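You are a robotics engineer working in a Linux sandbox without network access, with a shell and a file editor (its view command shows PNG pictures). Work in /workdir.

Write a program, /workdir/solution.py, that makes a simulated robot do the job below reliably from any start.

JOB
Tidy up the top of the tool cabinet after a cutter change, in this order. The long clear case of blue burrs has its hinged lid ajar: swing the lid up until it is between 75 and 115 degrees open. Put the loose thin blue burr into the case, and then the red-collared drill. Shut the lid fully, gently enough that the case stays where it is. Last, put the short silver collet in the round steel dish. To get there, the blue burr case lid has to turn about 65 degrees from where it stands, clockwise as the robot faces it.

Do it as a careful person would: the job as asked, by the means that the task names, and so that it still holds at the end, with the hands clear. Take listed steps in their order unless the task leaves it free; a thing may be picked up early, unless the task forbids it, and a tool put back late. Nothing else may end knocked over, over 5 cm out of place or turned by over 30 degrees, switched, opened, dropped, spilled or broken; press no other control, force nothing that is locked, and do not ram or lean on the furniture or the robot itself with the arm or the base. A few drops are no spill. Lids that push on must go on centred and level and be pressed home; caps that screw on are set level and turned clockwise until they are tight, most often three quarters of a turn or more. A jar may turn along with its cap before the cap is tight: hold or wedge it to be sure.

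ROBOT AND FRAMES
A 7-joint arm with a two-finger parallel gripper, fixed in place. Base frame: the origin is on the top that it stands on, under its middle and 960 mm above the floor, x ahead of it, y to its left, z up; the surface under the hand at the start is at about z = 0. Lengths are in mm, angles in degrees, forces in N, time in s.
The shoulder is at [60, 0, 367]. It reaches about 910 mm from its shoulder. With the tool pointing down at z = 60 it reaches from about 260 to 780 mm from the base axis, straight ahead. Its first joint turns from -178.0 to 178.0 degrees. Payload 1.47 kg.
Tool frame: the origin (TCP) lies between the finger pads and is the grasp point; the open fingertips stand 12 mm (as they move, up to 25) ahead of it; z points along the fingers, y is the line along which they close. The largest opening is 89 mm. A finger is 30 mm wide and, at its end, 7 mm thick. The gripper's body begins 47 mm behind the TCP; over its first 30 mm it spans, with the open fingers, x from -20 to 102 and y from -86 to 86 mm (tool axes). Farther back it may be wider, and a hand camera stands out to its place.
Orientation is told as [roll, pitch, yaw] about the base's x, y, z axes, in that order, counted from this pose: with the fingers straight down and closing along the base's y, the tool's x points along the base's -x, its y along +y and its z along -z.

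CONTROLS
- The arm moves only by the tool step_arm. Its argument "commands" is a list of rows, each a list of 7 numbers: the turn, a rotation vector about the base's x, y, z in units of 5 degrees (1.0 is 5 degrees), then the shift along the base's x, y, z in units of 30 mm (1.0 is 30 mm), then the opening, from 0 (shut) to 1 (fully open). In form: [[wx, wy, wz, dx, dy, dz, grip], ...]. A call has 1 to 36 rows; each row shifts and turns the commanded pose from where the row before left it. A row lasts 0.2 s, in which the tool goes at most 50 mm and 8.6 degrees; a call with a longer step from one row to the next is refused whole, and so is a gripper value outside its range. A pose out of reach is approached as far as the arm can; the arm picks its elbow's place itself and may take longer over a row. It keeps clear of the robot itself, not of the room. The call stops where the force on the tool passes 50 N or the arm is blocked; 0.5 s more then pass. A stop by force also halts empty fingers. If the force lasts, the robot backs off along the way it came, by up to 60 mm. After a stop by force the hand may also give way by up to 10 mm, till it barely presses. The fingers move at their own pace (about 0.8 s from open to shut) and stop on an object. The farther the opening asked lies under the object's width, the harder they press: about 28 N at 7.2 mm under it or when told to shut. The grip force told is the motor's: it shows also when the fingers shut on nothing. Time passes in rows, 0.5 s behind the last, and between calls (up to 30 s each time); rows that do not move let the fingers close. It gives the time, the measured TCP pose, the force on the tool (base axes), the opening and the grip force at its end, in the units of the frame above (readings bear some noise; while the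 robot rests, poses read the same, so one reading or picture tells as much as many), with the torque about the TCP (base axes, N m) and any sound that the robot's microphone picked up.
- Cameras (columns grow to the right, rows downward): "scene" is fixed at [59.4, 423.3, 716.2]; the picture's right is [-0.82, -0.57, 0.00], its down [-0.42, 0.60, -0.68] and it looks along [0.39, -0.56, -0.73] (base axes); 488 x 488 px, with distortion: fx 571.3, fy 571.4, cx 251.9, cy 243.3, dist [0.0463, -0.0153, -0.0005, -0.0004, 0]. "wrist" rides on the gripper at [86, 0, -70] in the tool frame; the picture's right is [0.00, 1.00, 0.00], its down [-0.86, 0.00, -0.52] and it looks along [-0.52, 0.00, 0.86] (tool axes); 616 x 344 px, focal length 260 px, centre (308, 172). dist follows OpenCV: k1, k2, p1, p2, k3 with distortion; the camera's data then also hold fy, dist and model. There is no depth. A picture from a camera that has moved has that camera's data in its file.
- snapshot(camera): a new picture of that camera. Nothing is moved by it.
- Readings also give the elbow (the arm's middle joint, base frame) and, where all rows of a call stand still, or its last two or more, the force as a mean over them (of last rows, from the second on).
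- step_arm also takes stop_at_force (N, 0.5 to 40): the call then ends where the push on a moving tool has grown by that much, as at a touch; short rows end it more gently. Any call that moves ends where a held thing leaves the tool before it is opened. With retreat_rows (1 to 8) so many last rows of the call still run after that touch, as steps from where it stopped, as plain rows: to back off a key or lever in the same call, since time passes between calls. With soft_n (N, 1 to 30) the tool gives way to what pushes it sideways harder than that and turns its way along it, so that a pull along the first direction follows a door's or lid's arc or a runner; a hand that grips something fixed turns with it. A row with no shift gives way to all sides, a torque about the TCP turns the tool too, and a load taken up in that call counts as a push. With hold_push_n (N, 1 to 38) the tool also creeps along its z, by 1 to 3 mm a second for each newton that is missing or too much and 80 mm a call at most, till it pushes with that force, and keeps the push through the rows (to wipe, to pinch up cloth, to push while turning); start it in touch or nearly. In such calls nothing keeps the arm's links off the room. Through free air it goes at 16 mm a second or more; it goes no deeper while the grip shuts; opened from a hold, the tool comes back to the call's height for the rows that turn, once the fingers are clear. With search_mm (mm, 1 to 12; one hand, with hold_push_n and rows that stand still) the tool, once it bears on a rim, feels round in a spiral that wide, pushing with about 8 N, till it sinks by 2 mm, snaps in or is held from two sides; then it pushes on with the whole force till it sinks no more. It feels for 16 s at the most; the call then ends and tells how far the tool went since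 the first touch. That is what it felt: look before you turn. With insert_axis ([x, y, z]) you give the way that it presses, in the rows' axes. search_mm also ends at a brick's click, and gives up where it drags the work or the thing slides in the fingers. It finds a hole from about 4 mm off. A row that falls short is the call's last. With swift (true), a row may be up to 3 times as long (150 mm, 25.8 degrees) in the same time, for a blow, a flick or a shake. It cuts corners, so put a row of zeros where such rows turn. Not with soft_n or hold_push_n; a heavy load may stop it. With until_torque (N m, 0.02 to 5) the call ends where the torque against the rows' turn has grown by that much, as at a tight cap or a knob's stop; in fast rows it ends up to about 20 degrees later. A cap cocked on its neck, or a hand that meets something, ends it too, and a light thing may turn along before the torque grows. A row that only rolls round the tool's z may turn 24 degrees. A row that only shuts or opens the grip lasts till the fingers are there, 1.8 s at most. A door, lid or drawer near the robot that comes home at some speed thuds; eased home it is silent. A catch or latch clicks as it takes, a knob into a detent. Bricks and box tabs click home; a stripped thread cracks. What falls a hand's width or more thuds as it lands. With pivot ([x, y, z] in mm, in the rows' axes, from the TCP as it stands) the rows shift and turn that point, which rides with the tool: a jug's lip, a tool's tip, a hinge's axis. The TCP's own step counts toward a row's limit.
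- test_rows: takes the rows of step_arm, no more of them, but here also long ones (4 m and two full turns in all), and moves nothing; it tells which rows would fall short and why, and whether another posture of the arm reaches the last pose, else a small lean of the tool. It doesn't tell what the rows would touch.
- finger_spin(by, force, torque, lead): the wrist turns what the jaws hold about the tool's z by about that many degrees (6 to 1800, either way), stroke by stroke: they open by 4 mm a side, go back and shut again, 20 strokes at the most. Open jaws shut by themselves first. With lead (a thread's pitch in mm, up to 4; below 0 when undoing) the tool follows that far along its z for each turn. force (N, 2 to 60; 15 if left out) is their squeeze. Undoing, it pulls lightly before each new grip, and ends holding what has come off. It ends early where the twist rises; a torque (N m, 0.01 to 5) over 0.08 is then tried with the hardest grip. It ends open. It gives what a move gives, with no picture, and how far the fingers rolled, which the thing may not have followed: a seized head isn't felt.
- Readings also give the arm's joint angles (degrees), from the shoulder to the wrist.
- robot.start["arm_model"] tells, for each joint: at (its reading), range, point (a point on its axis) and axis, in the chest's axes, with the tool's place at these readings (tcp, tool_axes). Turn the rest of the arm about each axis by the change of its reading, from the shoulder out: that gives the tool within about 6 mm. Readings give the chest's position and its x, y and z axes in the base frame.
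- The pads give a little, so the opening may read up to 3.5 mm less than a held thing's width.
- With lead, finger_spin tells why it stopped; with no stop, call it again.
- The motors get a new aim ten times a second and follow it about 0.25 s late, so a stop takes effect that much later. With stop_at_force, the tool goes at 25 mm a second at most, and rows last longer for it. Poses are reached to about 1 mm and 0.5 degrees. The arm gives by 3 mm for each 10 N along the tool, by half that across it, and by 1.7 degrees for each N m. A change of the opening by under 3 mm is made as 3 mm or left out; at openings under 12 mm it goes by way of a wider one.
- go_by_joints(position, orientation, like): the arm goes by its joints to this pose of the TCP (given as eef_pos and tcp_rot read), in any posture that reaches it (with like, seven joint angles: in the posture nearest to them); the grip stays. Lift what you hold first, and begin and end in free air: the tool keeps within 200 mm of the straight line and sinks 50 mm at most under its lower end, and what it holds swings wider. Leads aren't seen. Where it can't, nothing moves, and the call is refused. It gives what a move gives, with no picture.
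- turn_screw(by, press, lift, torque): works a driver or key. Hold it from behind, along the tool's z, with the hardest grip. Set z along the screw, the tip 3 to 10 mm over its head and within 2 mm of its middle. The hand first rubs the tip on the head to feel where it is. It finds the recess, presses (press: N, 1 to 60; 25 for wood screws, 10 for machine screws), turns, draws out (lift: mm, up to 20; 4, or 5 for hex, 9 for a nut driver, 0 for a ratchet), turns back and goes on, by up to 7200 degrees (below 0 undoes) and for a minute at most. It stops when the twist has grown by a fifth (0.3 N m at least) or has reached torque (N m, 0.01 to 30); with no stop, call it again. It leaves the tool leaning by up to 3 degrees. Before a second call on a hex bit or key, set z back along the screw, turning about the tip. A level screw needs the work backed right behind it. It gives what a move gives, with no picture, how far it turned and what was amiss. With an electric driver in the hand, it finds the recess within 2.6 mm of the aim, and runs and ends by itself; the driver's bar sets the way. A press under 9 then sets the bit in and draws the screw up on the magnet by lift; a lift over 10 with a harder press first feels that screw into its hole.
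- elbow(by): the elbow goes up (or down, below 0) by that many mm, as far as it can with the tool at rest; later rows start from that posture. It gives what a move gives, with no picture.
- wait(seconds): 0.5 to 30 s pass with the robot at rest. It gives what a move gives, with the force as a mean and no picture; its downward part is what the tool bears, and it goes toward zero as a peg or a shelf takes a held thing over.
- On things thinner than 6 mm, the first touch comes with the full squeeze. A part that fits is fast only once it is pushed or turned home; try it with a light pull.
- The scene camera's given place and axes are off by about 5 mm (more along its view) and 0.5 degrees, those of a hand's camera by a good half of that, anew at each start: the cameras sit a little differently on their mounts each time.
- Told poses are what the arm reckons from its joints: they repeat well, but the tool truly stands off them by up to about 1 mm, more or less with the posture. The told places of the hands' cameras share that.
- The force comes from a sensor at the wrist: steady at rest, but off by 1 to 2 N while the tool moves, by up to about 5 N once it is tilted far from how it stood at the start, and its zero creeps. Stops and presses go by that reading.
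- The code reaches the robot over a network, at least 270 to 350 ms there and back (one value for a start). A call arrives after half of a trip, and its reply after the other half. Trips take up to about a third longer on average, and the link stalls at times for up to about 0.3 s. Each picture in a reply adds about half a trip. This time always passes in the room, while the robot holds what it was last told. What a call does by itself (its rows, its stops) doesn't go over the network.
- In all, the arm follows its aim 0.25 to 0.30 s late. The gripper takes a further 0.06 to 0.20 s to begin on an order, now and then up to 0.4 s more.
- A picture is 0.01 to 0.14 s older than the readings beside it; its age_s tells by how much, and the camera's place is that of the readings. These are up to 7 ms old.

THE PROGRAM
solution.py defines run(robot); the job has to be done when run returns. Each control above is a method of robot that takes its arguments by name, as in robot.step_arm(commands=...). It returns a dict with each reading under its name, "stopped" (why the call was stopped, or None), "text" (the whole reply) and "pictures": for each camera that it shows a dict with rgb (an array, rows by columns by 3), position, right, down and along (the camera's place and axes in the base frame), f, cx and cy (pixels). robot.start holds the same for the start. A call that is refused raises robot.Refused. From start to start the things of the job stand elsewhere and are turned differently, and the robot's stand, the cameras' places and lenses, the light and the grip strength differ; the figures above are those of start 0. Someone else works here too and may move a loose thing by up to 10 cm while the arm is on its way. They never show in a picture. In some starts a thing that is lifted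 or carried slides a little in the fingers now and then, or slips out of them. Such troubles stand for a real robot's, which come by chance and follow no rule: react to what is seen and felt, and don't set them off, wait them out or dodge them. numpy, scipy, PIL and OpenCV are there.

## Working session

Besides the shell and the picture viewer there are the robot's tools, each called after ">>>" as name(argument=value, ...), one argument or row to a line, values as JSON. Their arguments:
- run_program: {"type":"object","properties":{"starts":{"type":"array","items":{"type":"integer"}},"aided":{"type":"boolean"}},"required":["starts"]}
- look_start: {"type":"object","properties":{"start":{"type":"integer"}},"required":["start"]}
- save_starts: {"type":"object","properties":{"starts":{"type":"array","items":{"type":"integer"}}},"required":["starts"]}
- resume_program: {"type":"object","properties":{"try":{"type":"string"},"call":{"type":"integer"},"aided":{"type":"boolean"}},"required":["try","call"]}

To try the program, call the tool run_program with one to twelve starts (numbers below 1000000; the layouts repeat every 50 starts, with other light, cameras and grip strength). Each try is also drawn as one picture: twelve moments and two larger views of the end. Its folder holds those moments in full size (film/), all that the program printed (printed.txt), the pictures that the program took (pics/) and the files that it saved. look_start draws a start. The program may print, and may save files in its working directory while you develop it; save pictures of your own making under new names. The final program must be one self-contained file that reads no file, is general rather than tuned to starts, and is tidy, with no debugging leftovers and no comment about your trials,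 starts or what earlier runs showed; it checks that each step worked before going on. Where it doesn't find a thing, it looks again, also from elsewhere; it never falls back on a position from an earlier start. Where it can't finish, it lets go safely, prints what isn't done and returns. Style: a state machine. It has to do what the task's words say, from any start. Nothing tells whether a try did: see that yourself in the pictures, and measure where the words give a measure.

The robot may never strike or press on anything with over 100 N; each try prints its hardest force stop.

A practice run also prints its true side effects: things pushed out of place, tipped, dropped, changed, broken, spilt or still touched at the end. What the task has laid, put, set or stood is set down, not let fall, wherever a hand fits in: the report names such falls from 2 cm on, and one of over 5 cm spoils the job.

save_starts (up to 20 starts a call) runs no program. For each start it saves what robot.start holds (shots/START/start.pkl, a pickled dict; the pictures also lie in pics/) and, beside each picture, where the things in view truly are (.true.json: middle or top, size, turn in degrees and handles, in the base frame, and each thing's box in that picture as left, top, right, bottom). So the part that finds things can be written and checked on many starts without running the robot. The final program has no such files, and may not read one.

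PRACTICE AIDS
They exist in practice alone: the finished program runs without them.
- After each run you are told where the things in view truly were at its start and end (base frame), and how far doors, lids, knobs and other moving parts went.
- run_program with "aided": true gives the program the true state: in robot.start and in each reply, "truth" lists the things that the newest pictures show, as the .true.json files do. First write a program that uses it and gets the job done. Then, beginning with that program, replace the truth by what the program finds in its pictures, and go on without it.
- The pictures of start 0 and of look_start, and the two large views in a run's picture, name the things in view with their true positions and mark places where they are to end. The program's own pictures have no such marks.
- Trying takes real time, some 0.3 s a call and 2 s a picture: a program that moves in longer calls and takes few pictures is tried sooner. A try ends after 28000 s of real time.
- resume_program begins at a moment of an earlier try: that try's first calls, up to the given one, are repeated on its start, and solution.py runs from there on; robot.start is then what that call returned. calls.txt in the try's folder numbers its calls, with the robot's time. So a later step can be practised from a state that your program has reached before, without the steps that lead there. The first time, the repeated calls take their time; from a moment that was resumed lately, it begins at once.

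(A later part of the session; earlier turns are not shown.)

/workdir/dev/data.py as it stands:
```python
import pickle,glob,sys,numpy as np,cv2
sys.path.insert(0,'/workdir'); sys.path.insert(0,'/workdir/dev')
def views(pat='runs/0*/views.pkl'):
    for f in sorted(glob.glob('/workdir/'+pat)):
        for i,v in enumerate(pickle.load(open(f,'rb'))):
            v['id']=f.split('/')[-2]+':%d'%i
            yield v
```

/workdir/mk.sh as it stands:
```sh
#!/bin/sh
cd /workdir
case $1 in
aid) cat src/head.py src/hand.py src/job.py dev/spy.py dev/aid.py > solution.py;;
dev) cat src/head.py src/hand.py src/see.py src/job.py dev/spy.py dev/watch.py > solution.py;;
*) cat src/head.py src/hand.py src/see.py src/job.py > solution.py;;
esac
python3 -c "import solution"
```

```bash
cd /workdir; cat src/see.py
```

```text
# ---------------------------------------------------------------- pictures


def blur(image, sigma):
    return cv2.GaussianBlur(image, (0, 0), sigma)


def mean_of(values, axis=-1):
    """The mean of what is in sight; NaN where less than a third is."""
    seen = np.isfinite(values)
    mean = np.where(seen, values, 0).sum(axis) / np.maximum(seen.sum(axis), 1)
    return np.where(seen.mean(axis) > 1 / 3, mean, np.nan)


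def peaks(score, points, spacing, least, most):
    """The points of a map at which the score is highest, best first."""
    score = np.nan_to_num(score, nan=-9.0).astype(np.float32)
    rows, columns = np.nonzero((score >= cv2.dilate(score, np.ones((spacing, spacing)))) & (score > least))
    return [points[rows[i], columns[i]] for i in np.argsort(-score[rows, columns])[:most]]


def climb(score, start, steps, rounds):
    """Pattern search for the highest score, with steps that halve."""
    best = np.array(start, float)
    pattern = np.array(list(product(*[(0, -1, 1, -2, 2) if step else (0,) for step in steps]))) * steps
    for i in range(rounds):
        trials = best + pattern / 2 ** i
        best = trials[np.nan_to_num(score(trials), nan=-9.0).argmax()]
    return best


class View:
    """A picture with its camera. Light is the log of the brightness, warmth that of red against blue-green."""

    def __init__(self, picture, mount, grey):
        self.picture, self.mount, self.grey = picture, mount, grey
        red, green, blue = np.moveaxis(picture["rgb"].astype(np.float32) + 10, 2, 0)
        self.light = blur(np.log((red + green + blue) / 3), 0.6)
        self.warmth = blur(np.log(2 * red / (green + blue)), 0.7)
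        self.hidden = np.zeros(red.shape, np.uint8)
        self.focus = np.array([picture["f"], picture.get("fy", picture["f"])])
        self.centre = np.array([picture["cx"], picture["cy"]])

    def camera(self, mount=None):
        """The camera's place and axes, corrected by a shift and a turn in its own axes."""
        mount = self.mount if mount is None else mount
        axes = np.column_stack([self.picture[name] for name in ("right", "down", "along")])
        return (self.picture["position"] + axes @ mount[:3],
                axes @ Rotation.from_rotvec(mount[3:], degrees=True).as_matrix())

    def project(self, points, mount=None):
        position, axes = self.camera(mount)
        ray = (np.asarray(points, float) - position) @ axes
        flat = np.clip(ray[..., :2] / np.maximum(ray[..., 2:], 1.0), -3, 3)
        k1, k2 = self.picture.get("dist", (0.0, 0.0))[:2]
        square = np.minimum((flat ** 2).sum(-1, keepdims=True), 1.0)
        return self.centre + self.focus * flat * (1 + k1 * square + k2 * square ** 2)

    def scale(self, point):
        """Pixels to a millimetre at this point."""
        return self.focus[0] / np.linalg.norm(point - self.camera()[0])

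    def read(self, image, pixels):
        """The image between its pixels; NaN outside it and behind the fingers."""
        where = np.moveaxis(pixels[..., ::-1], -1, 0)
        hidden = map_coordinates(self.hidden, where, order=0)
        return np.where(hidden, np.nan, map_coordinates(image, where, order=1, cval=np.nan))

    def sample(self, image, points):
        return self.read(image, self.project(points))

    def without(self, bodies, margin=3):
        """The same view with convex bodies, each given by points, blanked out."""
        mask = np.zeros_like(self.hidden)
        for points in bodies:
            cv2.fillConvexPoly(mask, cv2.convexHull(np.rint(self.project(points)).astype(np.int32)), 1)
        other = copy(self)
        other.hidden = self.hidden | cv2.dilate(mask, np.ones((2 * margin + 1, 2 * margin + 1)))
        return other


def finger_bodies(q, gap):
    for side in (-1, 1):
        levels = [[[x * half_x, side * (gap / 2 + y), tip_length(gap) - up] for x in (-1, 1) for y in (0, thick)]
                  for up, half_x, thick in FINGER]
        for low, high in zip(levels, levels[1:]):
            yield q[:3] + np.array(low + high) @ tool_axes(q).T


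def bodies_of(kind, place):
    if kind == CASE:
        return list(case_boxes(place))
    points = body_points(kind, place)
    return [np.vstack([points, points * [1, 1, 0]])]


def grid(centre, radius, cell, z):
    steps = np.arange(-radius, radius + cell, cell)
    x, y = np.meshgrid(centre[0] + steps, centre[1] + steps)
    return np.dstack([x, y, np.full_like(x, z)])


def ring(centre, radius, z, count=36):
    return np.array([at_height(centre, z) + radius * along(a) for a in np.linspace(0, 360, count, endpoint=False)])


def smooth(chart, sigma):
    """Blurs a map that has holes."""
    seen = np.isfinite(chart)
    weight = blur(seen.astype(np.float32), sigma)
    return np.where(seen, blur(np.where(seen, chart, 0).astype(np.float32), sigma) / np.maximum(weight, 1e-3), np.nan)


def around(chart, cells, count):
    """For each of so many directions, the map as it is that many cells away."""
    for angle in np.linspace(0, 360, count, endpoint=False):
        yield angle, np.roll(chart, -np.rint(cells * along(angle)[[1, 0]]).astype(int), (0, 1))


def bareness(view, spot, radius):
    """The share of a ring round a spot that looks like the plain grey mat."""
    points = ring(spot, radius, 0.0)
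    warmth, light = (view.sample(image, points) for image in (view.warmth, view.light))
    seen = np.isfinite(light)
    return np.mean((np.abs(warmth[seen] - view.grey) < 0.14) & (light[seen] < 5.2)) if seen.sum() > 8 else 0.0


# ---------------------------------------------------------------- the case, by its outline

Outline = namedtuple("Outline", "pixels normals ends")


def outline_of(view, case, spacing):
    """Pixels along the case's outline, their outward normals, and the two corners that each lies between."""
    corners = view.project(np.vstack(case_boxes(case)))
    hulls = [cv2.convexHull(corners[i:i + 8].astype(np.float32), returnPoints=False).ravel() + i for i in (0, 8)]
    sides = []
    for hull in hulls:
        ends = np.column_stack([hull, np.roll(hull, -1)])
        run = corners[ends[:, 1]] - corners[ends[:, 0]]
        length = np.linalg.norm(run, axis=1) + 1e-6
        sides.append((ends, run, length, run[:, ::-1] * [1, -1] / length[:, None]))
    parts = []
    for (ends, run, length, normals), (other_ends, _, _, other_normals) in (sides, sides[::-1]):
        distance = np.arange(spacing / 2, min(length.sum(), 1500), spacing)
        side = np.searchsorted(np.cumsum(length), distance)
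        share = 1 - (np.cumsum(length)[side] - distance) / length[side]
        pixels = corners[ends[side, 0]] + share[:, None] * run[side]
        free = ((pixels[:, None] - corners[other_ends[:, 0]]) * other_normals).sum(-1).max(1) > 0
        parts.append((pixels[free], normals[side][free], ends[side][free]))
    return Outline(*map(np.concatenate, zip(*parts)))


def guess_case(view, spot, headings):
    """For each heading and lid angle, where near a spot a blurred outline fits best: rows of score and pose."""
    scale = view.scale(at_height(spot, 0))
    sigma = max(2.2 * scale, 1.2)
    light = smooth(np.where(view.hidden, np.nan, view.light), sigma)
    slopes = [np.pad(np.nan_to_num(slope) * sigma * 2.5, 1) for slope in np.gradient(light)]
    places = grid(spot, 21.0, 3.5, 0.0).reshape(-1, 3)
    shifts = view.project(places) - view.project(at_height(spot, 0))
    guesses = []
    for heading, lid in product(headings, range(0, 176, 15)):
        line = outline_of(view, Place(spot[0], spot[1], heading, lid), 5 * scale)
        pixels = np.clip(np.rint(line.pixels + shifts[:, None]).astype(int) + 1, 0, np.add(light.shape[::-1], 1))
        where = pixels[..., 1], pixels[..., 0]
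        drop = -slopes[1][where] * line.normals[:, 0] - slopes[0][where] * line.normals[:, 1]
        score = np.tanh(drop / 0.3).mean(1)
        guesses.append([score.max(), *places[score.argmax(), :2], heading, lid])
    return np.array(guesses)


def distinct(guesses, most):
    """The best guesses that differ clearly in heading or lid angle."""
    chosen = []
    for guess in (Place(*row[1:]) for row in guesses[np.argsort(-guesses[:, 0])]):
        if all(abs(wrap(guess.heading - other.heading)) > 25 or abs(guess.lid - other.lid) > 20 for other in chosen):
            chosen.append(guess)
        if len(chosen) == most:
            break
    return chosen


def edges_near(view, case, reach):
    """Where the light falls off most steeply across the outline, and by how much."""
    line = outline_of(view, case, 2.0)
    offsets = np.arange(-reach - 0.75, reach + 0.8, 0.25)
    profile = view.read(view.light, line.pixels[:, None] + offsets[:, None] * line.normals[:, None])
    seen = np.isfinite(profile).all(1)
    drop = profile[seen, :-6] - profile[seen, 6:]
    steepest = offsets[3:-3][drop.argmax(1)]
    return line.pixels[seen] + steepest[:, None] * line.normals[seen], line.ends[seen], drop.max(1), seen.mean()


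def off_outline(view, case, pixels, ends, mount=None):
    corners = view.project(np.vstack(case_boxes(case)), mount)
    run, rest = corners[ends[:, 1]] - corners[ends[:, 0]], pixels - corners[ends[:, 0]]
    return (run[:, 1] * rest[:, 0] - run[:, 0] * rest[:, 1]) / (np.linalg.norm(run, axis=1) + 1e-6)


def fit_case(views, case, reaches, mount=None, lid_free=True):
    """Fits the case's outline to the views; with a mount, also how the camera sits, which is written to it."""
    for reach in reaches:
        found = [(view, *edges_near(view, case, reach)[:3]) for view in views]

        def misfit(values):
            trial = None if mount is None else values[4:]
            parts = [off_outline(view, Place(*values[:4]), pixels, ends, trial) * np.minimum(drop / 0.15, 1).clip(0)
                     for view, pixels, ends, drop in found]
            parts.append((values[:4] - case) * [0.1, 0.1, 0.1, 0.05 if lid_free else 200.0])
            if mount is not None:
                parts += [trial * np.repeat([0.03, 0.8], 3)] * 40
            return np.concatenate(parts)

        values = least_squares(misfit, np.r_[case, [] if mount is None else mount], loss="soft_l1", f_scale=0.4).x
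        case = Place(*values[:4])
        if mount is not None:
            mount[:] = values[4:]
    return case


def case_fit(view, case, slack=1.1):
    """The share of the visible outline that has an edge on it, and the share that is visible."""
    pixels, ends, drop, seen = edges_near(view, case, np.ceil(slack + 0.5))
    return np.sum((np.abs(off_outline(view, case, pixels, ends)) < slack) & (drop > 0.05)) / max(len(drop), 1), seen


def evidence(view, case):
    """The length of outline, in pixels, that lies on edges, less a toll for the rest."""
    return 2 * np.sum(np.tanh(edges_near(view, case, 1.0)[2].clip(0) / 0.15) - 0.4)


def swing_lid(view, case):
    """The case with the lid angle that the picture speaks for most."""
    best = max((case._replace(lid=lid) for lid in np.arange(0, 176, 2.0)), key=lambda trial: evidence(view, trial))
    return fit_case([view], best, (2, 2))


def case_spots(view, centre, radius):
    """Bright patches of about the case's size, those with a blue tinge first."""
    points = grid(centre, radius + 70, 3.0, 12.0)
    light, warmth = (view.sample(image, points) for image in (view.light, view.warmth))
    inside, outside = smooth(light, 4.0), smooth(light, 1.5)
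    contrast = mean_of(np.array([np.tanh((inside - other) / 0.2) for _, other in around(outside, 22, 16)]), 0)
    tinge = np.tanh((smooth(warmth, 8.0) - smooth(warmth, 3.0)) / 0.03)
    score = smooth(contrast + 0.25 * tinge, 2.0)
    return [spot for spot in peaks(score, points, 21, 0.4, 12) if apart(spot, centre) < radius]


def find_case(view, spot, headings, known):
    """The best fitting case near a spot."""
    starts = distinct(guess_case(view, spot, headings), 5)
    fits = [fit_case([view], guess, (5, 3, 2, 2)) for guess in starts + ([known] if known else [])]
    fits.sort(key=lambda case: -evidence(view, case))
    fits = [case for case in fits + [swing_lid(view, case) for case in fits[:2]] if -8 < case.lid < 185]
    return max(fits, key=lambda case: evidence(view, case), default=starts[0])


# ---------------------------------------------------------------- burr and drill, by their collars

Look = namedtuple("Look", "warm collar shank flutes")
LOOKS = {BURR: Look(-1.0, (-1.3, 3.7), (-17.0, -4.0), (6.0, 17.0)), DRILL: Look(1.0, (5.2, 13.8), (-17.0, 2.0), None)}


class RodFit:
    """Scores poses [x, y, heading] of a rod, with x and y those of its collar."""

    def __init__(self, view, kind, z):
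        self.view, self.look, self.z = view, LOOKS[kind], z
        self.middle = np.mean(self.look.collar)
        self.tint = view.warmth * self.look.warm

    def lines(self, image, poses, span, offsets):
        """The image along lines beside the rod's axis: poses by offsets by places along the span."""
        s, t = np.meshgrid(np.linspace(*span, 7) - self.middle, offsets)
        x, y, angle = (column[:, None, None] for column in np.atleast_2d(poses).T)
        c, n = np.cos(np.radians(angle)), np.sin(np.radians(angle))
        return self.view.sample(image, np.stack([x + s * c - t * n, y + s * n + t * c, 0 * x + 0 * s + self.z], -1))

    def collar(self, poses):
        rear, front = self.look.collar
        core = mean_of(self.lines(self.tint, poses, (rear + 0.3, front - 0.3), (-2.2, -1.1, 0, 1.1, 2.2)).mean(1))
        beside = mean_of(self.lines(self.tint, poses, (rear - 2, front + 2), (-6.0, 6.0)))
        behind = mean_of(self.lines(self.tint, poses, (rear - 7, rear - 3), (-1.5, 1.5)).mean(1))
        return core, np.fmax(np.fmax(*beside.T), behind)

    def ridge(self, image, poses, span):
        left, middle, right = np.moveaxis(self.lines(image, poses, span, (-3.3, 0.0, 3.3)), 1, 0)
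        return middle - (left + right) / 2, np.abs(left - right) / 2

    def shank(self, poses):
        height, step = self.ridge(self.view.light, poses, self.look.shank)
        return np.nan_to_num(mean_of(np.tanh(((height if self.look.warm > 0 else np.abs(height)) - step) / 0.5)))

    def flutes(self, poses):
        if self.look.flutes is None:
            return 0.0
        height, step = self.ridge(self.tint, poses, self.look.flutes)
        return np.nan_to_num(mean_of(height - step))

    def score(self, poses):
        rear = self.look.collar[0]
        shoulder = np.nan_to_num(mean_of(self.lines(self.tint, poses, (rear - 2.5, rear - 0.5), (-2, 0, 2)).mean(1)))
        return 2 * self.collar(poses)[0] - shoulder * (self.look.warm < 0) + self.flutes(poses) + 0.5 * self.shank(poses)

    def fit(self, spot, headings):
        """The rod with its collar near a spot, how much its colour stands out, and how much its shaft does."""
        poses = np.array([[spot[0] + dx, spot[1] + dy, heading]
                          for dx in (-1.5, 0, 1.5) for dy in (-1.5, 0, 1.5) for heading in headings])
        best = climb(self.score, poses[np.nan_to_num(self.score(poses), nan=-9.0).argmax()], [0.7, 0.7, 3.0], 3)
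        core, surround = self.collar(best)
        place = Place(*(at_height(best, 0) - self.middle * along(best[2]))[:2], best[2])
        return place, float(np.nan_to_num(core - surround)[0]), float((self.shank(best) + self.flutes(best))[0])


def rod_candidates(view, kind, centre, radius):
    """Rods of this kind near a spot, each with a measure of how clearly it shows."""
    fitter = RodFit(view, kind, RODS[kind].radius)
    points = grid(centre, radius + 25, 1.0 if radius < 200 else 1.6, fitter.z)
    tint = view.sample(fitter.tint, points)
    cell = points[0, 1, 0] - points[0, 0, 0]
    core, wide = smooth(tint, 1.5 / cell), smooth(tint, 2.0 / cell)
    beside = np.sort(np.nan_to_num([other for _, other in around(wide, 11 / cell, 12)], nan=-9.0), 0)[-3]
    for spot in peaks(core - np.maximum(beside, view.grey * fitter.look.warm), points, 9, 0.08, 25):
        place, colour, shaft = fitter.fit(spot, range(0, 360, 8))
        if colour > 0.1 and shaft > 0.05 and apart(place, centre) < radius:
            yield min(colour, 0.6) + min(shaft, 0.4), place


# ---------------------------------------------------------------- collet, dish and rim


def oddness(view, points, width):
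    """How far the light stands out from the median over so many cells round it."""
    light = view.sample(view.light, points)
    filled = np.where(np.isfinite(light), light, np.nan_to_num(mean_of(light.ravel()), nan=4.0))
    median = cv2.medianBlur(np.clip((filled - 2.2) * 70, 0, 255).astype(np.uint8), width) / 70 + 2.2
    return light - median


def collet_candidates(view, centre, radius):
    """Small grey blobs that stand alone, each with a measure of how clearly it shows."""
    cell = 1.0 if radius < 200 else 1.6
    points = grid(centre, radius + 30, cell, RODS[COLLET].radius)
    odd = oddness(view, points, int(14 / cell) * 2 + 1)
    odd = np.minimum(np.maximum(odd, -0.5 * odd), 0.5)
    beside = np.nan_to_num([other for _, other in around(smooth(odd, 2.0 / cell), 19 / cell, 32)]).max(0)
    score = smooth(odd, 3.0 / cell) - 1.2 * beside
    for spot in peaks(score, points, 15, 0.0, 25):
        close = np.linalg.norm(points - spot, axis=2) < 14
        weight = np.nan_to_num(np.clip(odd[close] - 0.06, 0, 0.12))
        if weight.sum() * cell ** 2 < 2 or apart(spot, centre) > radius:
            continue
        middle = np.average(points[close], 0, weight)
        spread, axes = np.linalg.eigh(np.cov(points[close][:, :2].T, aweights=weight))
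        colour = np.abs(mean_of(view.sample(view.warmth, ring(middle, 2.5, middle[2], 8))) - view.grey)
        if spread[0] > 1.8 and colour < 0.16:
            in_sight = np.isfinite(odd[close]).mean()
            yield float(np.nanmax(score[close]) * in_sight ** 2), Place(middle[0], middle[1], heading_of(axes[:, 1]))


def dish_candidates(view, centre, radius):
    """Circles of the size of the dish's rim, each with the share of it that shows an edge."""
    cell = 1.5 if radius < 200 else 2.0
    points = grid(centre, radius + 55, cell, DISH_HEIGHT)
    down, right = np.gradient(smooth(view.sample(view.light, points), 0.7))
    votes = []
    for (angle, dx), (_, dy) in zip(*(around(slope, DISH_RADIUS / cell, 48) for slope in (right, down))):
        c, s = along(angle)[:2]
        votes.append(np.tanh((np.abs(dx * c + dy * s) - 2 * np.abs(dy * c - dx * s)) / 0.04))
    votes = np.array(votes)
    score = mean_of(votes, 0) * np.minimum(np.isfinite(votes).mean(0) / 0.7, 1)
    for spot in peaks(score, points, 21, 0.1, 6):
        if apart(spot, centre) < radius:
            yield float(score[(points == spot).all(2)][0]), Place(spot[0], spot[1])


def rim_near(view, rod):
    """Points of the cabinet's blue rim near a rod."""
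    points = grid(rod, 90, 1.5, 0.0)
    blue = np.all([view.sample(view.warmth, points + [0, 0, z]) < view.grey - 0.13 for z in (1.0, RIM_HEIGHT - 1)], 0)
    local = np.abs(rod.local(points))
    blue &= (local[..., 0] > 22) | (local[..., 1] > 5)
    _, labels, stats, _ = cv2.connectedComponentsWithStats(cv2.morphologyEx(np.uint8(blue), cv2.MORPH_OPEN, np.ones((2, 2))))
    long = np.flatnonzero(np.hypot(*stats[:, 2:4].T) > 30)[1:]
    return points[np.isin(labels, long)] + [0, 0, RIM_HEIGHT]


# ---------------------------------------------------------------- the eyes

CLEAR_ENOUGH = {BURR: 0.5, DRILL: 0.5, COLLET: 0.06, DISH: 0.55}


def grey_round(views, case):
    """The warmth of the mat round the case."""
    points = np.vstack([ring(case, radius, 0.0) for radius in (70, 85, 100)])
    return float(np.nanmedian([view.sample(view.warmth, points) for view in views]))


class Eyes:
    """Takes pictures and finds the things in them."""

    def __init__(self, robot, hand):
        self.robot, self.hand = robot, hand
        self.mount = np.zeros(6)
        self.calibrated = False
        self.grey = {"wrist": 0.03, "scene": 0.03}

    def view(self, camera, mount):
        return View(self.robot.snapshot(camera=camera)["pictures"][camera], mount, self.grey[camera])

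    def wrist(self):
        view = self.view("wrist", self.mount)
        return view.without(finger_bodies(self.hand_in(view), self.hand.gap), 3 if self.calibrated else 8)

    def hand_in(self, view):
        """The hand's pose at the moment of a wrist picture."""
        return pose_by(CAMERA_AT, view.picture["position"], *self.hand.pose[[5, 3, 4]])

    def calibrate(self, views, case):
        """Measures the case from several sides, and with it how the wrist camera sits on its mount."""
        headings = [case.heading + flip + turn for flip in (0, 180) for turn in (-6, 0, 6)]
        fits = []
        for guess in distinct(np.mean([guess_case(view, case, headings) for view in views], axis=0), 4):
            mount = np.zeros(6)
            for view in views:
                view.mount = mount
            fit = fit_case(views, guess, (12, 9, 6, 4, 3, 2, 2), mount)
            fits.append((np.mean([case_fit(view, fit)[0] for view in views]), fit, tuple(mount)))
        share, case, self.mount[:] = max(fits)
        if share < 0.75:
            self.mount[:] = 0.0
            raise Trouble("the views of the case do not agree")
        for view in views:
            view.mount = self.mount
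        self.grey["wrist"] = grey_round(views, case)
        self.calibrated = True
        return case

    def survey(self, kinds, places):
        """Rough places of these things, from the scene camera."""
        view, seen = self.view("scene", np.zeros(6)), {}
        for kind in kinds:
            found = self.anywhere(kind, view, ARM_AXIS + [240, 0, 0], 560.0, {**places, **seen}, 12.0)
            if found is not None:
                seen[kind] = found
                if kind == CASE:
                    view.grey = self.grey["scene"] = grey_round([view], found)
        return seen

    def search(self, kind, view, places):
        """Looks for a thing all over a wrist picture."""
        position, axes = view.camera()
        centre = position - axes[:, 2] * position[2] / axes[2, 2]
        return self.anywhere(kind, view, centre, 0.95 * position[2], places, 3.0)

    def anywhere(self, kind, view, centre, radius, places, margin):
        near = places.get(kind)
        if kind == CASE:
            return self.case_anywhere(view, centre, radius, near)
        if near is None and places:
            near = np.mean([place[:2] for place in places.values()], axis=0)
        return self.likeliest(kind, view, centre, radius, places, margin, near)

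    def case_anywhere(self, view, centre, radius, near):
        headings = near.heading + np.arange(-40, 41, 10) if self.calibrated else range(0, 360, 10)
        best, found = 0.5, None
        for spot in ([near] if near else []) + case_spots(view, centre, radius)[:4]:
            if best > 0.75 or beside_plate(spot, 10.0):
                continue
            case = find_case(view, spot, headings, near if self.calibrated else None)
            share, seen = case_fit(view, case, 1.1 if self.calibrated else 2.0)
            quality = share * min(1.0, seen / 0.6) * min(1.0, bareness(view, case, 68.0) / 0.7)
            if quality > best:
                best, found = quality, case
        return found

    def likeliest(self, kind, view, centre, radius, places, margin, near):
        if kind == DISH:
            candidates = dish_candidates(view, centre, radius)
        elif kind == COLLET:
            bodies = [body for k, place in places.items() if k != kind for body in bodies_of(k, place)]
            view = view.without(bodies, int(margin * view.scale(at_height(centre, 0))) + 1)
            candidates = collet_candidates(view, centre, radius)
        else:
            candidates = rod_candidates(view, kind, centre, radius)
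        best, found = -np.inf, None
        for score, place in candidates:
            if score < CLEAR_ENOUGH[kind] or beside_plate(place, 10.0):
                continue
            if kind != DISH and CASE in places and np.all(np.abs(places[CASE].local(at_height(place, 0))[:2]) < CASE_HALF):
                continue
            bare = bareness(view, place, 60.0 if kind == DISH else 26.0)
            score += 0.3 * bare - (0.0 if near is None else apart(place, near) / 1000)
            if bare > 0.4 and score > best:
                best, found = score, place
        return found

    def find(self, kind, view, places, radius):
        """Looks for a thing close to where it is thought to be."""
        near = places[kind]
        if kind == CASE:
            case = fit_case([view], near, (4, 2, 2), lid_free=False)
            share, seen = case_fit(view, case, 2.0)
            return case if share > 0.45 and seen > 0.15 and apart(case, near) < radius else None
        return self.likeliest(kind, view, near, radius, places, 3.0, near)

    def glints(self, view, collet):
        """Whether something still shines where the collet lay."""
        odd = oddness(view, grid(collet, 25.0, 1.0, RODS[COLLET].radius), 29)[16:-16, 16:-16]
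        return np.sum(np.abs(np.nan_to_num(odd)) > 0.2) > 8

    def in_hand(self, kind, view, guess):
        """Where a held rod is, in the hand's level axes; the guess stands where the rod does not show well."""
        q, view = self.hand_in(view), copy(view)
        view.hidden = np.zeros_like(view.hidden)
        frame = Place(q[0], q[1], q[5])
        fitter = RodFit(view, kind, q[2] - tip_length(self.hand.gap) + 2.2)
        steps = np.arange(-24, 24, 0.25)
        if kind == BURR:
            line = frame.world([[x, fitter.middle * np.sign(guess.heading), 0] for x in steps])
            score = fitter.score(np.column_stack([line[:, :2], np.full(len(line), q[5] + guess.heading)]))
            rod, colour, _ = fitter.fit(line[np.nanargmax(score)], q[5] + guess.heading + np.arange(-24, 25, 4))
            return Place(frame.local(at_height(rod, 0))[0], 0.0, rod.heading - q[5]) if colour > 0.15 else guess
        tint = view.sample(fitter.tint, frame.world([[[x, y, fitter.z] for y in (-1, 0, 1)] for x in steps])).mean(1)
        tint = np.nan_to_num(tint - view.grey)
        window = np.abs(steps - steps[np.convolve(tint, np.ones(55), "same").argmax()]) < 11
        red = steps[window & (tint > 0.2)]
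        if tint.max() < 0.5 or not 10 < np.ptp(red) < 19:
            return guess
        x = red.mean() - fitter.middle * along(guess.heading)[0]
        return guess._replace(x=x if abs(x - guess.x) > 3 else (x + guess.x) / 2)

    def in_case(self, kind, view, case):
        """Where a rod's collar lies in the free part of the case, in the case's axes; or None."""
        fitter = RodFit(view, kind, BED_HEIGHT + RODS[kind].radius)
        spots = np.array([[x, y, 0] for x in np.arange(FREE_BED[0] + 3.5, FREE_BED[1], 0.5) for y in range(-20, 21)])
        poses = np.column_stack([case.world(spots)[:, :2], np.full(len(spots), case.heading + 90)])
        tint = np.nan_to_num(fitter.collar(poses)[0] - view.grey * fitter.look.warm)
        return Place(*spots[tint.argmax(), :2]) if tint.max() > 0.25 else None

    def in_dish(self, view, dish):
        """Whether something lies in the middle of the dish."""
        points = grid(dish, 30.0, 0.7, 4.0)
        covered = np.abs(np.nan_to_num(oddness(view, points, 37))) > 0.1
        return covered[np.linalg.norm(points[..., :2] - dish[:2], axis=2) < 13].mean() > 0.12
```

```bash
cd /workdir; cat dev/spy.py dev/watch.py dev/lib.py dev/show.py; ls dev runs
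```

```text
class Spy:
    def __init__(s,r): s.r=r; s.start=r.start; s.Refused=r.Refused; s.f=open('log.txt','w'); s.n=0
    def __getattr__(s,name):
        def g(**k):
            s.n+=1
            L=getattr(s.r,name)(**k)
            if 'eef_pos' in L:
                print(s.n,STATE[0],name[:4],len(k.get('commands',[])),k.get('stop_at_force',''),L['eef_pos'],[round(v) for v in L['tcp_rot']],'F',L['wrist_force'],'gap',L['finger_gap'],'J',[int(j) for j in L['joint angles']],L['clock'],(L['stopped'] or '')[:70],[l[:120] for l in L['text'].split('\n') if l.split(':')[0] not in L or 'heard' in l if not l.startswith(('joints allow','stopped in'))] or '',file=s.f,flush=True)
            else: print(s.n,STATE[0],name,L['text'][:110] if name=='test_rows' else k,file=s.f,flush=True)
            return L
        return g

# ---------------------------------------------------------------- dev: compares the eyes with the truth, which the job never gets
import pickle
NAMES={BURR:'2.1 mm blue burr',DRILL:'red-collared drill',COLLET:'spare collet',CASE:'blue burr case',DISH:'screw dish'}
STATE=['']; LOG=[]; ALL={}; NOTE=open('eyes.txt','w')
def things(L): return {t['name']:t for t in (L['truth']['things'] if isinstance(L['truth'],dict) else L['truth'])} if 'truth' in L else {}
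def tplace(k,T):
    t=T.get(NAMES[k])
    return t and Place(*t['centre'][:2],t.get('yaw',0)+{BURR:90,DRILL:-90,COLLET:90}.get(k,0),ALL.get('blue burr case lid',{'now':0})['now'] if k==CASE else 0)
def _view(self,camera,mount):
    L=self.robot.snapshot(camera=camera); T=things(L); ALL.update(T)
    LOG.append(dict(pic=L['pictures'][camera],truth=T,pose=self.hand.pose.copy(),gap=self.hand.gap,cam=camera,uses=[],state=STATE[:],mount=mount.copy(),grey=self.grey[camera]))
    v=View(L['pictures'][camera],mount,self.grey[camera]); v.n=len(LOG)-1; return v
Eyes.view=_view
def _cmp(tag,k,v,p):
    t=tplace(k,LOG[v.n]['truth']); big=False
    if p is None: s='NONE'; big=t is not None and tag!='find' or k==CASE
    elif t is None: s='unseen '+str(np.round(p)); big=bool(LOG[v.n]['truth'])
    else:
        l=t.local(at_height(p,0)); e=np.array([l[0],l[1],wrap(p.heading-t.heading,180 if k!=CASE else 360)*(k!=DISH),p.lid-t.lid]); s=str(e.round(1))
        big=(np.abs(e)>{CASE:[3,3,2,5],DISH:[6,6,1,1],COLLET:[7,4,35,1]}.get(k,[3.5,3,8,1])).any() and (k!=CASE or LOG[v.n]['mount'].any())
    print(v.n,STATE[0],tag,k,s,file=NOTE,flush=True)
    if big: print(f'[{v.n} {tag} {k} {s}]',end=' ')
def _wrap(name,after):
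    f=getattr(Eyes,name)
    def g(self,*a):
        r=f(self,*a); after(self,r,*a); return r
    setattr(Eyes,name,g)
def _use(v,*u): LOG[v.n]['uses'].append(u)
def _pl(P): return {k:tuple(map(float,p)) for k,p in P.items()}
_wrap('search',lambda s,r,k,v,P:(_use(v,'search',k,P.get(k) and tuple(P[k]),_pl(P)),_cmp('search',k,v,r)))
_wrap('find',lambda s,r,k,v,P,rad:(_use(v,'find',k,tuple(P[k]),rad,_pl(P)),_cmp('find',k,v,r)))
def _cal(s,r,V,c):
    for v in V: _use(v,'cal',CASE,tuple(c))
    _cmp('cal',CASE,V[0],r); print('mount',s.mount.round(1),file=NOTE)
_wrap('calibrate',_cal)
def _sv(s,r,kinds,P):
    for k in kinds:
        t=tplace(k,ALL); p=r.get(k)
        if p is None or t is not None and apart(p,t)>25: print(f'[scene {k} {p and np.round(p[:2])}]',end=' ')
_wrap('survey',_sv)
def _hand(s,r,k,v,g):
    _use(v,'hand',k,tuple(g)); t=LOG[v.n]['truth'].get(NAMES[k]); q=s.hand_in(v)
    print(f'[hand guess {g.x:.1f} seen {r.x:.1f}/{wrap(r.heading-g.heading):.0f}',t and 'true %.1f z%.1f tilt %d'%(Place(*q[[0,1,5]]).local(t['centre'])[0],t['centre'][2]-q[2]+tip_length(s.hand.gap),t['tilt']),end='] ')
_wrap('in_hand',_hand)
def _case(s,r,k,v,c):
    _use(v,'case',k,tuple(c)); t=ALL.get(NAMES[k])
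    print('[bed',r and (float(r.x),float(r.y)),t and (tplace(CASE,ALL).local(t['centre']).round(1).tolist(),t['tilt']),'lid %.0f'%c.lid,end='] ')
_wrap('in_case',_case)
_wrap('in_dish',lambda s,r,v,d:(_use(v,'dish',COLLET,tuple(d)),r or print('[not in dish]',end=' ')))
_wrap('glints',lambda s,r,v,d:(_use(v,'glint',COLLET,tuple(d)),r or print(f'[{v.n} no glint]',end=' ')))
def _trace(name):
    f=getattr(Job,name)
    def g(self):
        STATE[0]=name+':'+(self.todo[0] if self.todo else '')
        print('>',name if name in('survey','recover','open_lid','shut_lid') else STATE[0],end=' ')
        return f(self)
    setattr(Job,name,g)
for _n in 'survey open_lid pick make_room lay_in_case check_case shut_lid lay_in_dish check_dish recover'.split(): _trace(_n)
def run(robot):
    ALL.update(things(robot.start))
    try: Job(Spy(robot)).run()
    finally: pickle.dump(LOG,open('views.pkl','wb'))
import sys; sys.path.insert(0,'/workdir/dev')
from data import *
exec(''.join(open(f'/workdir/src/{n}.py').read() for n in('head','hand','see')),globals())
NAMES={BURR:'2.1 mm blue burr',DRILL:'red-collared drill',COLLET:'spare collet',CASE:'blue burr case',DISH:'screw dish'}
def tplace(k,T):
    t=T.get(NAMES[k])
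    if t is None: return None
    return Place(*t['centre'][:2],t.get('yaw',0)+{BURR:90,DRILL:-90,COLLET:90}.get(k,0),T.get('blue burr case lid',{'now':np.nan})['now'] if k==CASE else 0)
def mkview(v,mount=None,grey=0):
    V=View(v['pic'],np.zeros(6) if mount is None else mount,grey)
    if v['cam']=='wrist': V=V.without(finger_bodies(v['pose'],v['gap']))
    return V
def sheet(ims,n,name='/tmp/a.png'):
    ims=list(ims)
    while len(ims)%n: ims.append(ims[0]*0)
    cv2.imwrite(name,np.vstack([np.hstack(ims[i:i+n]) for i in range(0,len(ims),n)]))
def runs(pat='runs/0*/views.pkl'):
    R={}
    for v in views(pat): R.setdefault(v['id'].split(':')[0],[]).append(v)
    return R

import json,os
def shots(ids=None):
    for i in ids or sorted(map(int,os.listdir('/workdir/shots'))):
        S=pickle.load(open(f'/workdir/shots/{i}/start.pkl','rb')); T={}
        for c in('wrist','scene'):
            T[c]={t['name']:t for t in json.load(open(f'/workdir/shots/{i}/pics/000_{c}.true.json'))['things']}
        A={**T['wrist'],**T['scene']}
        h=Hand.__new__(Hand); h._read(S,0)
        for c in('scene','wrist'): yield dict(id=f'{i}{c[0]}',pic=S['pictures'][c],truth=T[c],all=A,pose=h.pose,gap=h.gap,cam=c,uses=[])
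def grey_of(V,c): return float(np.nanmedian(V.sample(blur(V.warmth,1),np.vstack([ring(c,r,0) for r in(70,85)]))))
from lib import *
def show(ids,n=4,S=2.2,half=(90,80),ctr=None):
    R=runs(); out=[]
    for s in ids:
        name,i,k=s.split(':'); name=[r for r in R if r.endswith(name)][-1]; v=R[name][int(i)]; V=mkview(v)
        A={}
        for w in R[name][:int(i)+1]: A.update(w['truth'])
        u=np.clip(V.project(A[NAMES[k]]['centre']).astype(int),half,np.subtract((616,344),half))
        im=v['pic']['rgb'][u[1]-half[1]:u[1]+half[1],u[0]-half[0]:u[0]+half[0],::-1]
        im=cv2.resize(im,None,fx=S,fy=S,interpolation=cv2.INTER_CUBIC); cv2.putText(im,s,(3,15),0,.5,(0,255,255),1); out.append(im)
    sheet(out,n)
if __name__=='__main__': show(sys.argv[1:])
dev:
aid.py
base.py
data.py
e1.py
e2.py
e3.py
e4.py
e5.py
e6.py
e7.py
e8.py
lib.py
mounts.pkl
ov.py
replay.py
show.py
spy.py
u.py
watch.py
x1.py

runs:
003_start0
004_start0
005_start0
006_start0
007_start0
008_start0
009_start0
010_start0
011_start0
011_start37
012_start0
013_start0
014_start0
015_start0
016_start0
017_start0
018_start0
019_start1
019_start13
019_start15
019_start17
019_start2
019_start20
019_start34
019_start37
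019_start4
019_start9
020_start2
021_start1
```

```bash
cd /workdir; ./mk.sh dev
```

```text
(no output)
```

>>> run_program(
  starts=[0,1,2],
  aided=true,
)

```text
start 0: the program ran to its end; ended at 191 s after 114 calls; force stops 0; side effects: none; picture: runs/022_start0/film.png
truly, at the start (base frame, mm): blue burr case lid middle [420.0, 77.0, 28.0], turned to 29.9 degrees (shut 0.0, open 175.0); 2.1 mm blue burr middle [430.0, 220.0, 1.0], turned 180.0 degrees; blue burr case middle [417.0, 83.0, 7.0], turned 28.0 degrees; red-collared drill middle [350.0, 220.0, 3.0], turned 180.0 degrees; spare collet middle [350.0, -11.0, 5.0], turned 180.0 degrees; screw dish middle [487.0, -110.0, 11.0], turned -12.0 degrees; 1.8 mm blue burr middle [435.0, 88.0, 7.0], turned 28.0 degrees; 1.7 mm blue burr middle [429.0, 84.0, 7.0], turned 28.0 degrees; 1.6 mm blue burr middle [422.0, 81.0, 7.0], turned 28.0 degrees; 1.5 mm blue burr middle [416.0, 78.0, 7.0], turned 28.0 degrees; 1.4 mm blue burr middle [409.0, 74.0, 7.0], turned 28.0 degrees; 1.2 mm blue burr middle [403.0, 71.0, 7.0], turned 28.0 degrees; collared gold burr middle [396.0, 67.0, 7.0], turned 28.0 degrees; 1.0 mm blue burr middle [390.0, 64.0, 7.0], turned 28.0 degrees; spare nut middle [484.0, -87.0, 4.0], turned 8.0 degrees; spare nut middle [470.0, -96.0, 4.0], turned -12.0 degrees
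truly, at the end (base frame, mm): blue burr case lid middle [417.0, 81.0, 15.0], turned to -0.0 degrees (shut 0.0, open 175.0); 2.1 mm blue burr middle [435.0, 95.0, 9.0], turned 26.0 degrees; blue burr case middle [417.0, 80.0, 7.0], turned 28.0 degrees; red-collared drill middle [445.0, 97.0, 8.0], turned 5.0 degrees; spare collet middle [483.0, -108.0, 6.0], turned 166.0 degrees; screw dish middle [487.0, -110.0, 11.0], turned -12.0 degrees; spare nut middle [466.0, -111.0, 4.0], turned 28.0 degrees; spare nut middle [470.0, -96.0, 4.0], turned -12.0 degrees; spare nut middle [484.0, -87.0, 4.0], turned 8.0 degrees; collared gold burr middle [396.0, 65.0, 7.0], turned 28.0 degrees; 1.0 mm blue burr middle [390.0, 62.0, 7.0], turned 28.0 degrees; 1.2 mm blue burr middle [403.0, 68.0, 7.0], turned 28.0 degrees; 1.4 mm blue burr middle [409.0, 72.0, 7.0], turned 28.0 degrees; 1.5 mm blue burr middle [416.0, 75.0, 7.0], turned 28.0 degrees; 1.6 mm blue burr middle [422.0, 79.0, 7.0], turned 28.0 degrees; 1.7 mm blue burr middle [429.0, 82.0, 7.0], turned 28.0 degrees
truly, parts that move: blue burr case lid turns from 0 (shut) to 175 (open) degrees: 29.9 at the start, -0 to 102.9 on the way, -0 at the end; top tool cabinet drawer slides from 0 (shut) to 375 (open) mm: 0 at the start, 0 to 0 on the way, 0 at the end; second tool cabinet drawer slides from 0 (shut) to 375 (open) mm: 0 at the start, 0 to 0 on the way, 0 at the end
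> survey > open_lid > open_lid > pick:burr > lay_in_case:burr [hand guess 0.5 seen 1.8/3 true 1.0 z1.7 tilt 90] > check_case:burr [bed (23.5, 3.0) ([22.8, 0.3, 9.0], 110) lid 103] > pick:drill > lay_in_case:drill [hand guess -4.4 seen -4.6/0 true -3.1 z2.2 tilt 89] > check_case:drill [bed (32.5, 8.0) ([32.2, -1.3, 9.0], 90) lid 103] > shut_lid > pick:collet [23 search collet [  2.4   1.2 -35.8   0. ]] > pick:collet > lay_in_dish:collet > check_dish:collet Done.

start 1: the program ran to its end; ended at 171 s after 95 calls; force stops 0; side effects: none; picture: runs/022_start1/film.png
truly, at the start (base frame, mm): blue burr case lid middle [395.0, 175.0, 28.0], turned to 29.9 degrees (shut 0.0, open 175.0); 2.1 mm blue burr middle [430.0, 270.0, 1.0], turned 180.0 degrees; blue burr case middle [393.0, 181.0, 7.0], turned 21.0 degrees; red-collared drill middle [350.0, 270.0, 3.0], turned 180.0 degrees; spare collet middle [350.0, 39.0, 5.0], turned 180.0 degrees; screw dish middle [463.0, -39.0, 11.0], turned -128.0 degrees; spare nut middle [472.0, -19.0, 4.0], turned -88.0 degrees; spare nut middle [483.0, -29.0, 4.0], turned -128.0 degrees; spare nut middle [485.0, -46.0, 4.0], turned -108.0 degrees; 1.4 mm blue burr middle [384.0, 173.0, 7.0], turned 21.0 degrees; 1.5 mm blue burr middle [391.0, 176.0, 7.0], turned 21.0 degrees; 1.2 mm blue burr middle [377.0, 170.0, 7.0], turned 21.0 degrees; 1.6 mm blue burr middle [398.0, 178.0, 7.0], turned 21.0 degrees; collared gold burr middle [371.0, 168.0, 7.0], turned 21.0 degrees; 1.7 mm blue burr middle [405.0, 181.0, 7.0], turned 21.0 degrees; 1.0 mm blue burr middle [364.0, 165.0, 7.0], turned 21.0 degrees
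truly, at the end (base frame, mm): blue burr case lid middle [395.0, 178.0, 15.0], turned to -0.0 degrees (shut 0.0, open 175.0); 2.1 mm blue burr middle [419.0, 187.0, 7.0], turned 21.0 degrees; blue burr case middle [395.0, 178.0, 7.0], turned 21.0 degrees; red-collared drill middle [425.0, 192.0, 8.0], turned -4.0 degrees; spare collet middle [461.0, -38.0, 6.0], turned 175.0 degrees; screw dish middle [463.0, -39.0, 11.0], turned -128.0 degrees; spare nut middle [472.0, -19.0, 4.0], turned -88.0 degrees; spare nut middle [483.0, -29.0, 4.0], turned -128.0 degrees; spare nut middle [485.0, -46.0, 4.0], turned -108.0 degrees; 1.2 mm blue burr middle [379.0, 167.0, 7.0], turned 21.0 degrees; 1.4 mm blue burr middle [386.0, 170.0, 7.0], turned 21.0 degrees; collared gold burr middle [373.0, 165.0, 7.0], turned 21.0 degrees; 1.5 mm blue burr middle [393.0, 173.0, 7.0], turned 21.0 degrees; 1.0 mm blue burr middle [366.0, 162.0, 7.0], turned 21.0 degrees; 1.6 mm blue burr middle [400.0, 175.0, 7.0], turned 21.0 degrees; 1.7 mm blue burr middle [407.0, 178.0, 7.0], turned 21.0 degrees
truly, parts that move: blue burr case lid turns from 0 (shut) to 175 (open) degrees: 29.9 at the start, -0 to 101.8 on the way, -0 at the end; top tool cabinet drawer slides from 0 (shut) to 375 (open) mm: 0 at the start, 0 to 0 on the way, 0 at the end
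> survey > open_lid > open_lid > pick:burr > lay_in_case:burr [hand guess 0.2 seen 0.2/0 true 0.7 z1.7 tilt 90] > check_case:burr [bed (25.5, 2.0) ([26.0, 0.7, 7.0], 90) lid 102] > pick:drill > lay_in_case:drill [hand guess -4.8 seen -5.7/0 true -6.0 z2.6 tilt 90] > check_case:drill [bed (32.5, 12.0) ([33.0, 2.3, 8.0], 107) lid 102] > shut_lid > pick:collet > lay_in_dish:collet > check_dish:collet Done.

start 2: the program ran to its end; ended at 177 s after 100 calls; force stops 0; side effects: none; picture: runs/022_start2/film.png
truly, at the start (base frame, mm): blue burr case lid middle [337.0, 182.0, 28.0], turned to 29.9 degrees (shut 0.0, open 175.0); 2.1 mm blue burr middle [380.0, 270.0, 1.0], turned 180.0 degrees; blue burr case middle [332.0, 177.0, 7.0], turned 135.0 degrees; red-collared drill middle [300.0, 270.0, 3.0], turned 180.0 degrees; spare collet middle [300.0, 39.0, 5.0], turned 180.0 degrees; screw dish middle [290.0, -38.0, 11.0], turned 179.0 degrees; spare nut middle [310.0, -48.0, 4.0], turned 179.0 degrees; spare nut middle [298.0, -60.0, 4.0], turned -161.0 degrees; spare nut middle [311.0, -33.0, 4.0], turned -141.0 degrees; bench supply plug middle [728.0, -17.0, -75.0], turned 180.0 degrees; 1.0 mm blue burr middle [358.0, 156.0, 7.0], turned 135.0 degrees; collared gold burr middle [353.0, 161.0, 7.0], turned 135.0 degrees
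truly, at the end (base frame, mm): blue burr case lid middle [336.0, 180.0, 15.0], turned to -0.0 degrees (shut 0.0, open 175.0); 2.1 mm blue burr middle [317.0, 196.0, 7.0], turned 136.0 degrees; blue burr case middle [337.0, 180.0, 7.0], turned 134.0 degrees; red-collared drill middle [311.0, 202.0, 8.0], turned -21.0 degrees; spare collet middle [292.0, -41.0, 6.0], turned 81.0 degrees; screw dish middle [290.0, -38.0, 11.0], turned 179.0 degrees; spare nut middle [310.0, -48.0, 4.0], turned 179.0 degrees; spare nut middle [311.0, -33.0, 4.0], turned -141.0 degrees; spare nut middle [298.0, -60.0, 4.0], turned -161.0 degrees; 1.0 mm blue burr middle [363.0, 159.0, 7.0], turned 134.0 degrees; collared gold burr middle [358.0, 164.0, 7.0], turned 134.0 degrees; 1.2 mm blue burr middle [352.0, 170.0, 7.0], turned 134.0 degrees; 1.4 mm blue burr middle [347.0, 175.0, 7.0], turned 134.0 degrees; 1.5 mm blue burr middle [342.0, 180.0, 7.0], turned 134.0 degrees; 1.6 mm blue burr middle [337.0, 186.0, 7.0], turned 134.0 degrees; 1.7 mm blue burr middle [332.0, 191.0, 7.0], turned 134.0 degrees
truly, parts that move: blue burr case lid turns from 0 (shut) to 175 (open) degrees: 29.9 at the start, -0 to 102.5 on the way, -0 at the end; top tool cabinet drawer slides from 0 (shut) to 375 (open) mm: 0 at the start, 0 to 0 on the way, 0 at the end; second tool cabinet drawer slides from 0 (shut) to 375 (open) mm: 0 at the start, 0 to 0 on the way, 0 at the end
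> survey > open_lid > open_lid > pick:burr > pick:burr > lay_in_case:burr [hand guess -5.4 seen -4.7/-2 true -7.6 z2.0 tilt 90] > check_case:burr [bed (25.5, 5.0) ([25.4, 1.9, 7.0], 90) lid 102] > pick:drill > lay_in_case:drill [hand guess 4.9 seen 9.4/0 true 5.0 z2.8 tilt 90] > check_case:drill [bed (31.5, 11.0) ([33.2, 2.7, 8.0], 104) lid 103] > shut_lid > pick:collet > lay_in_dish:collet > check_dish:collet Done.
```

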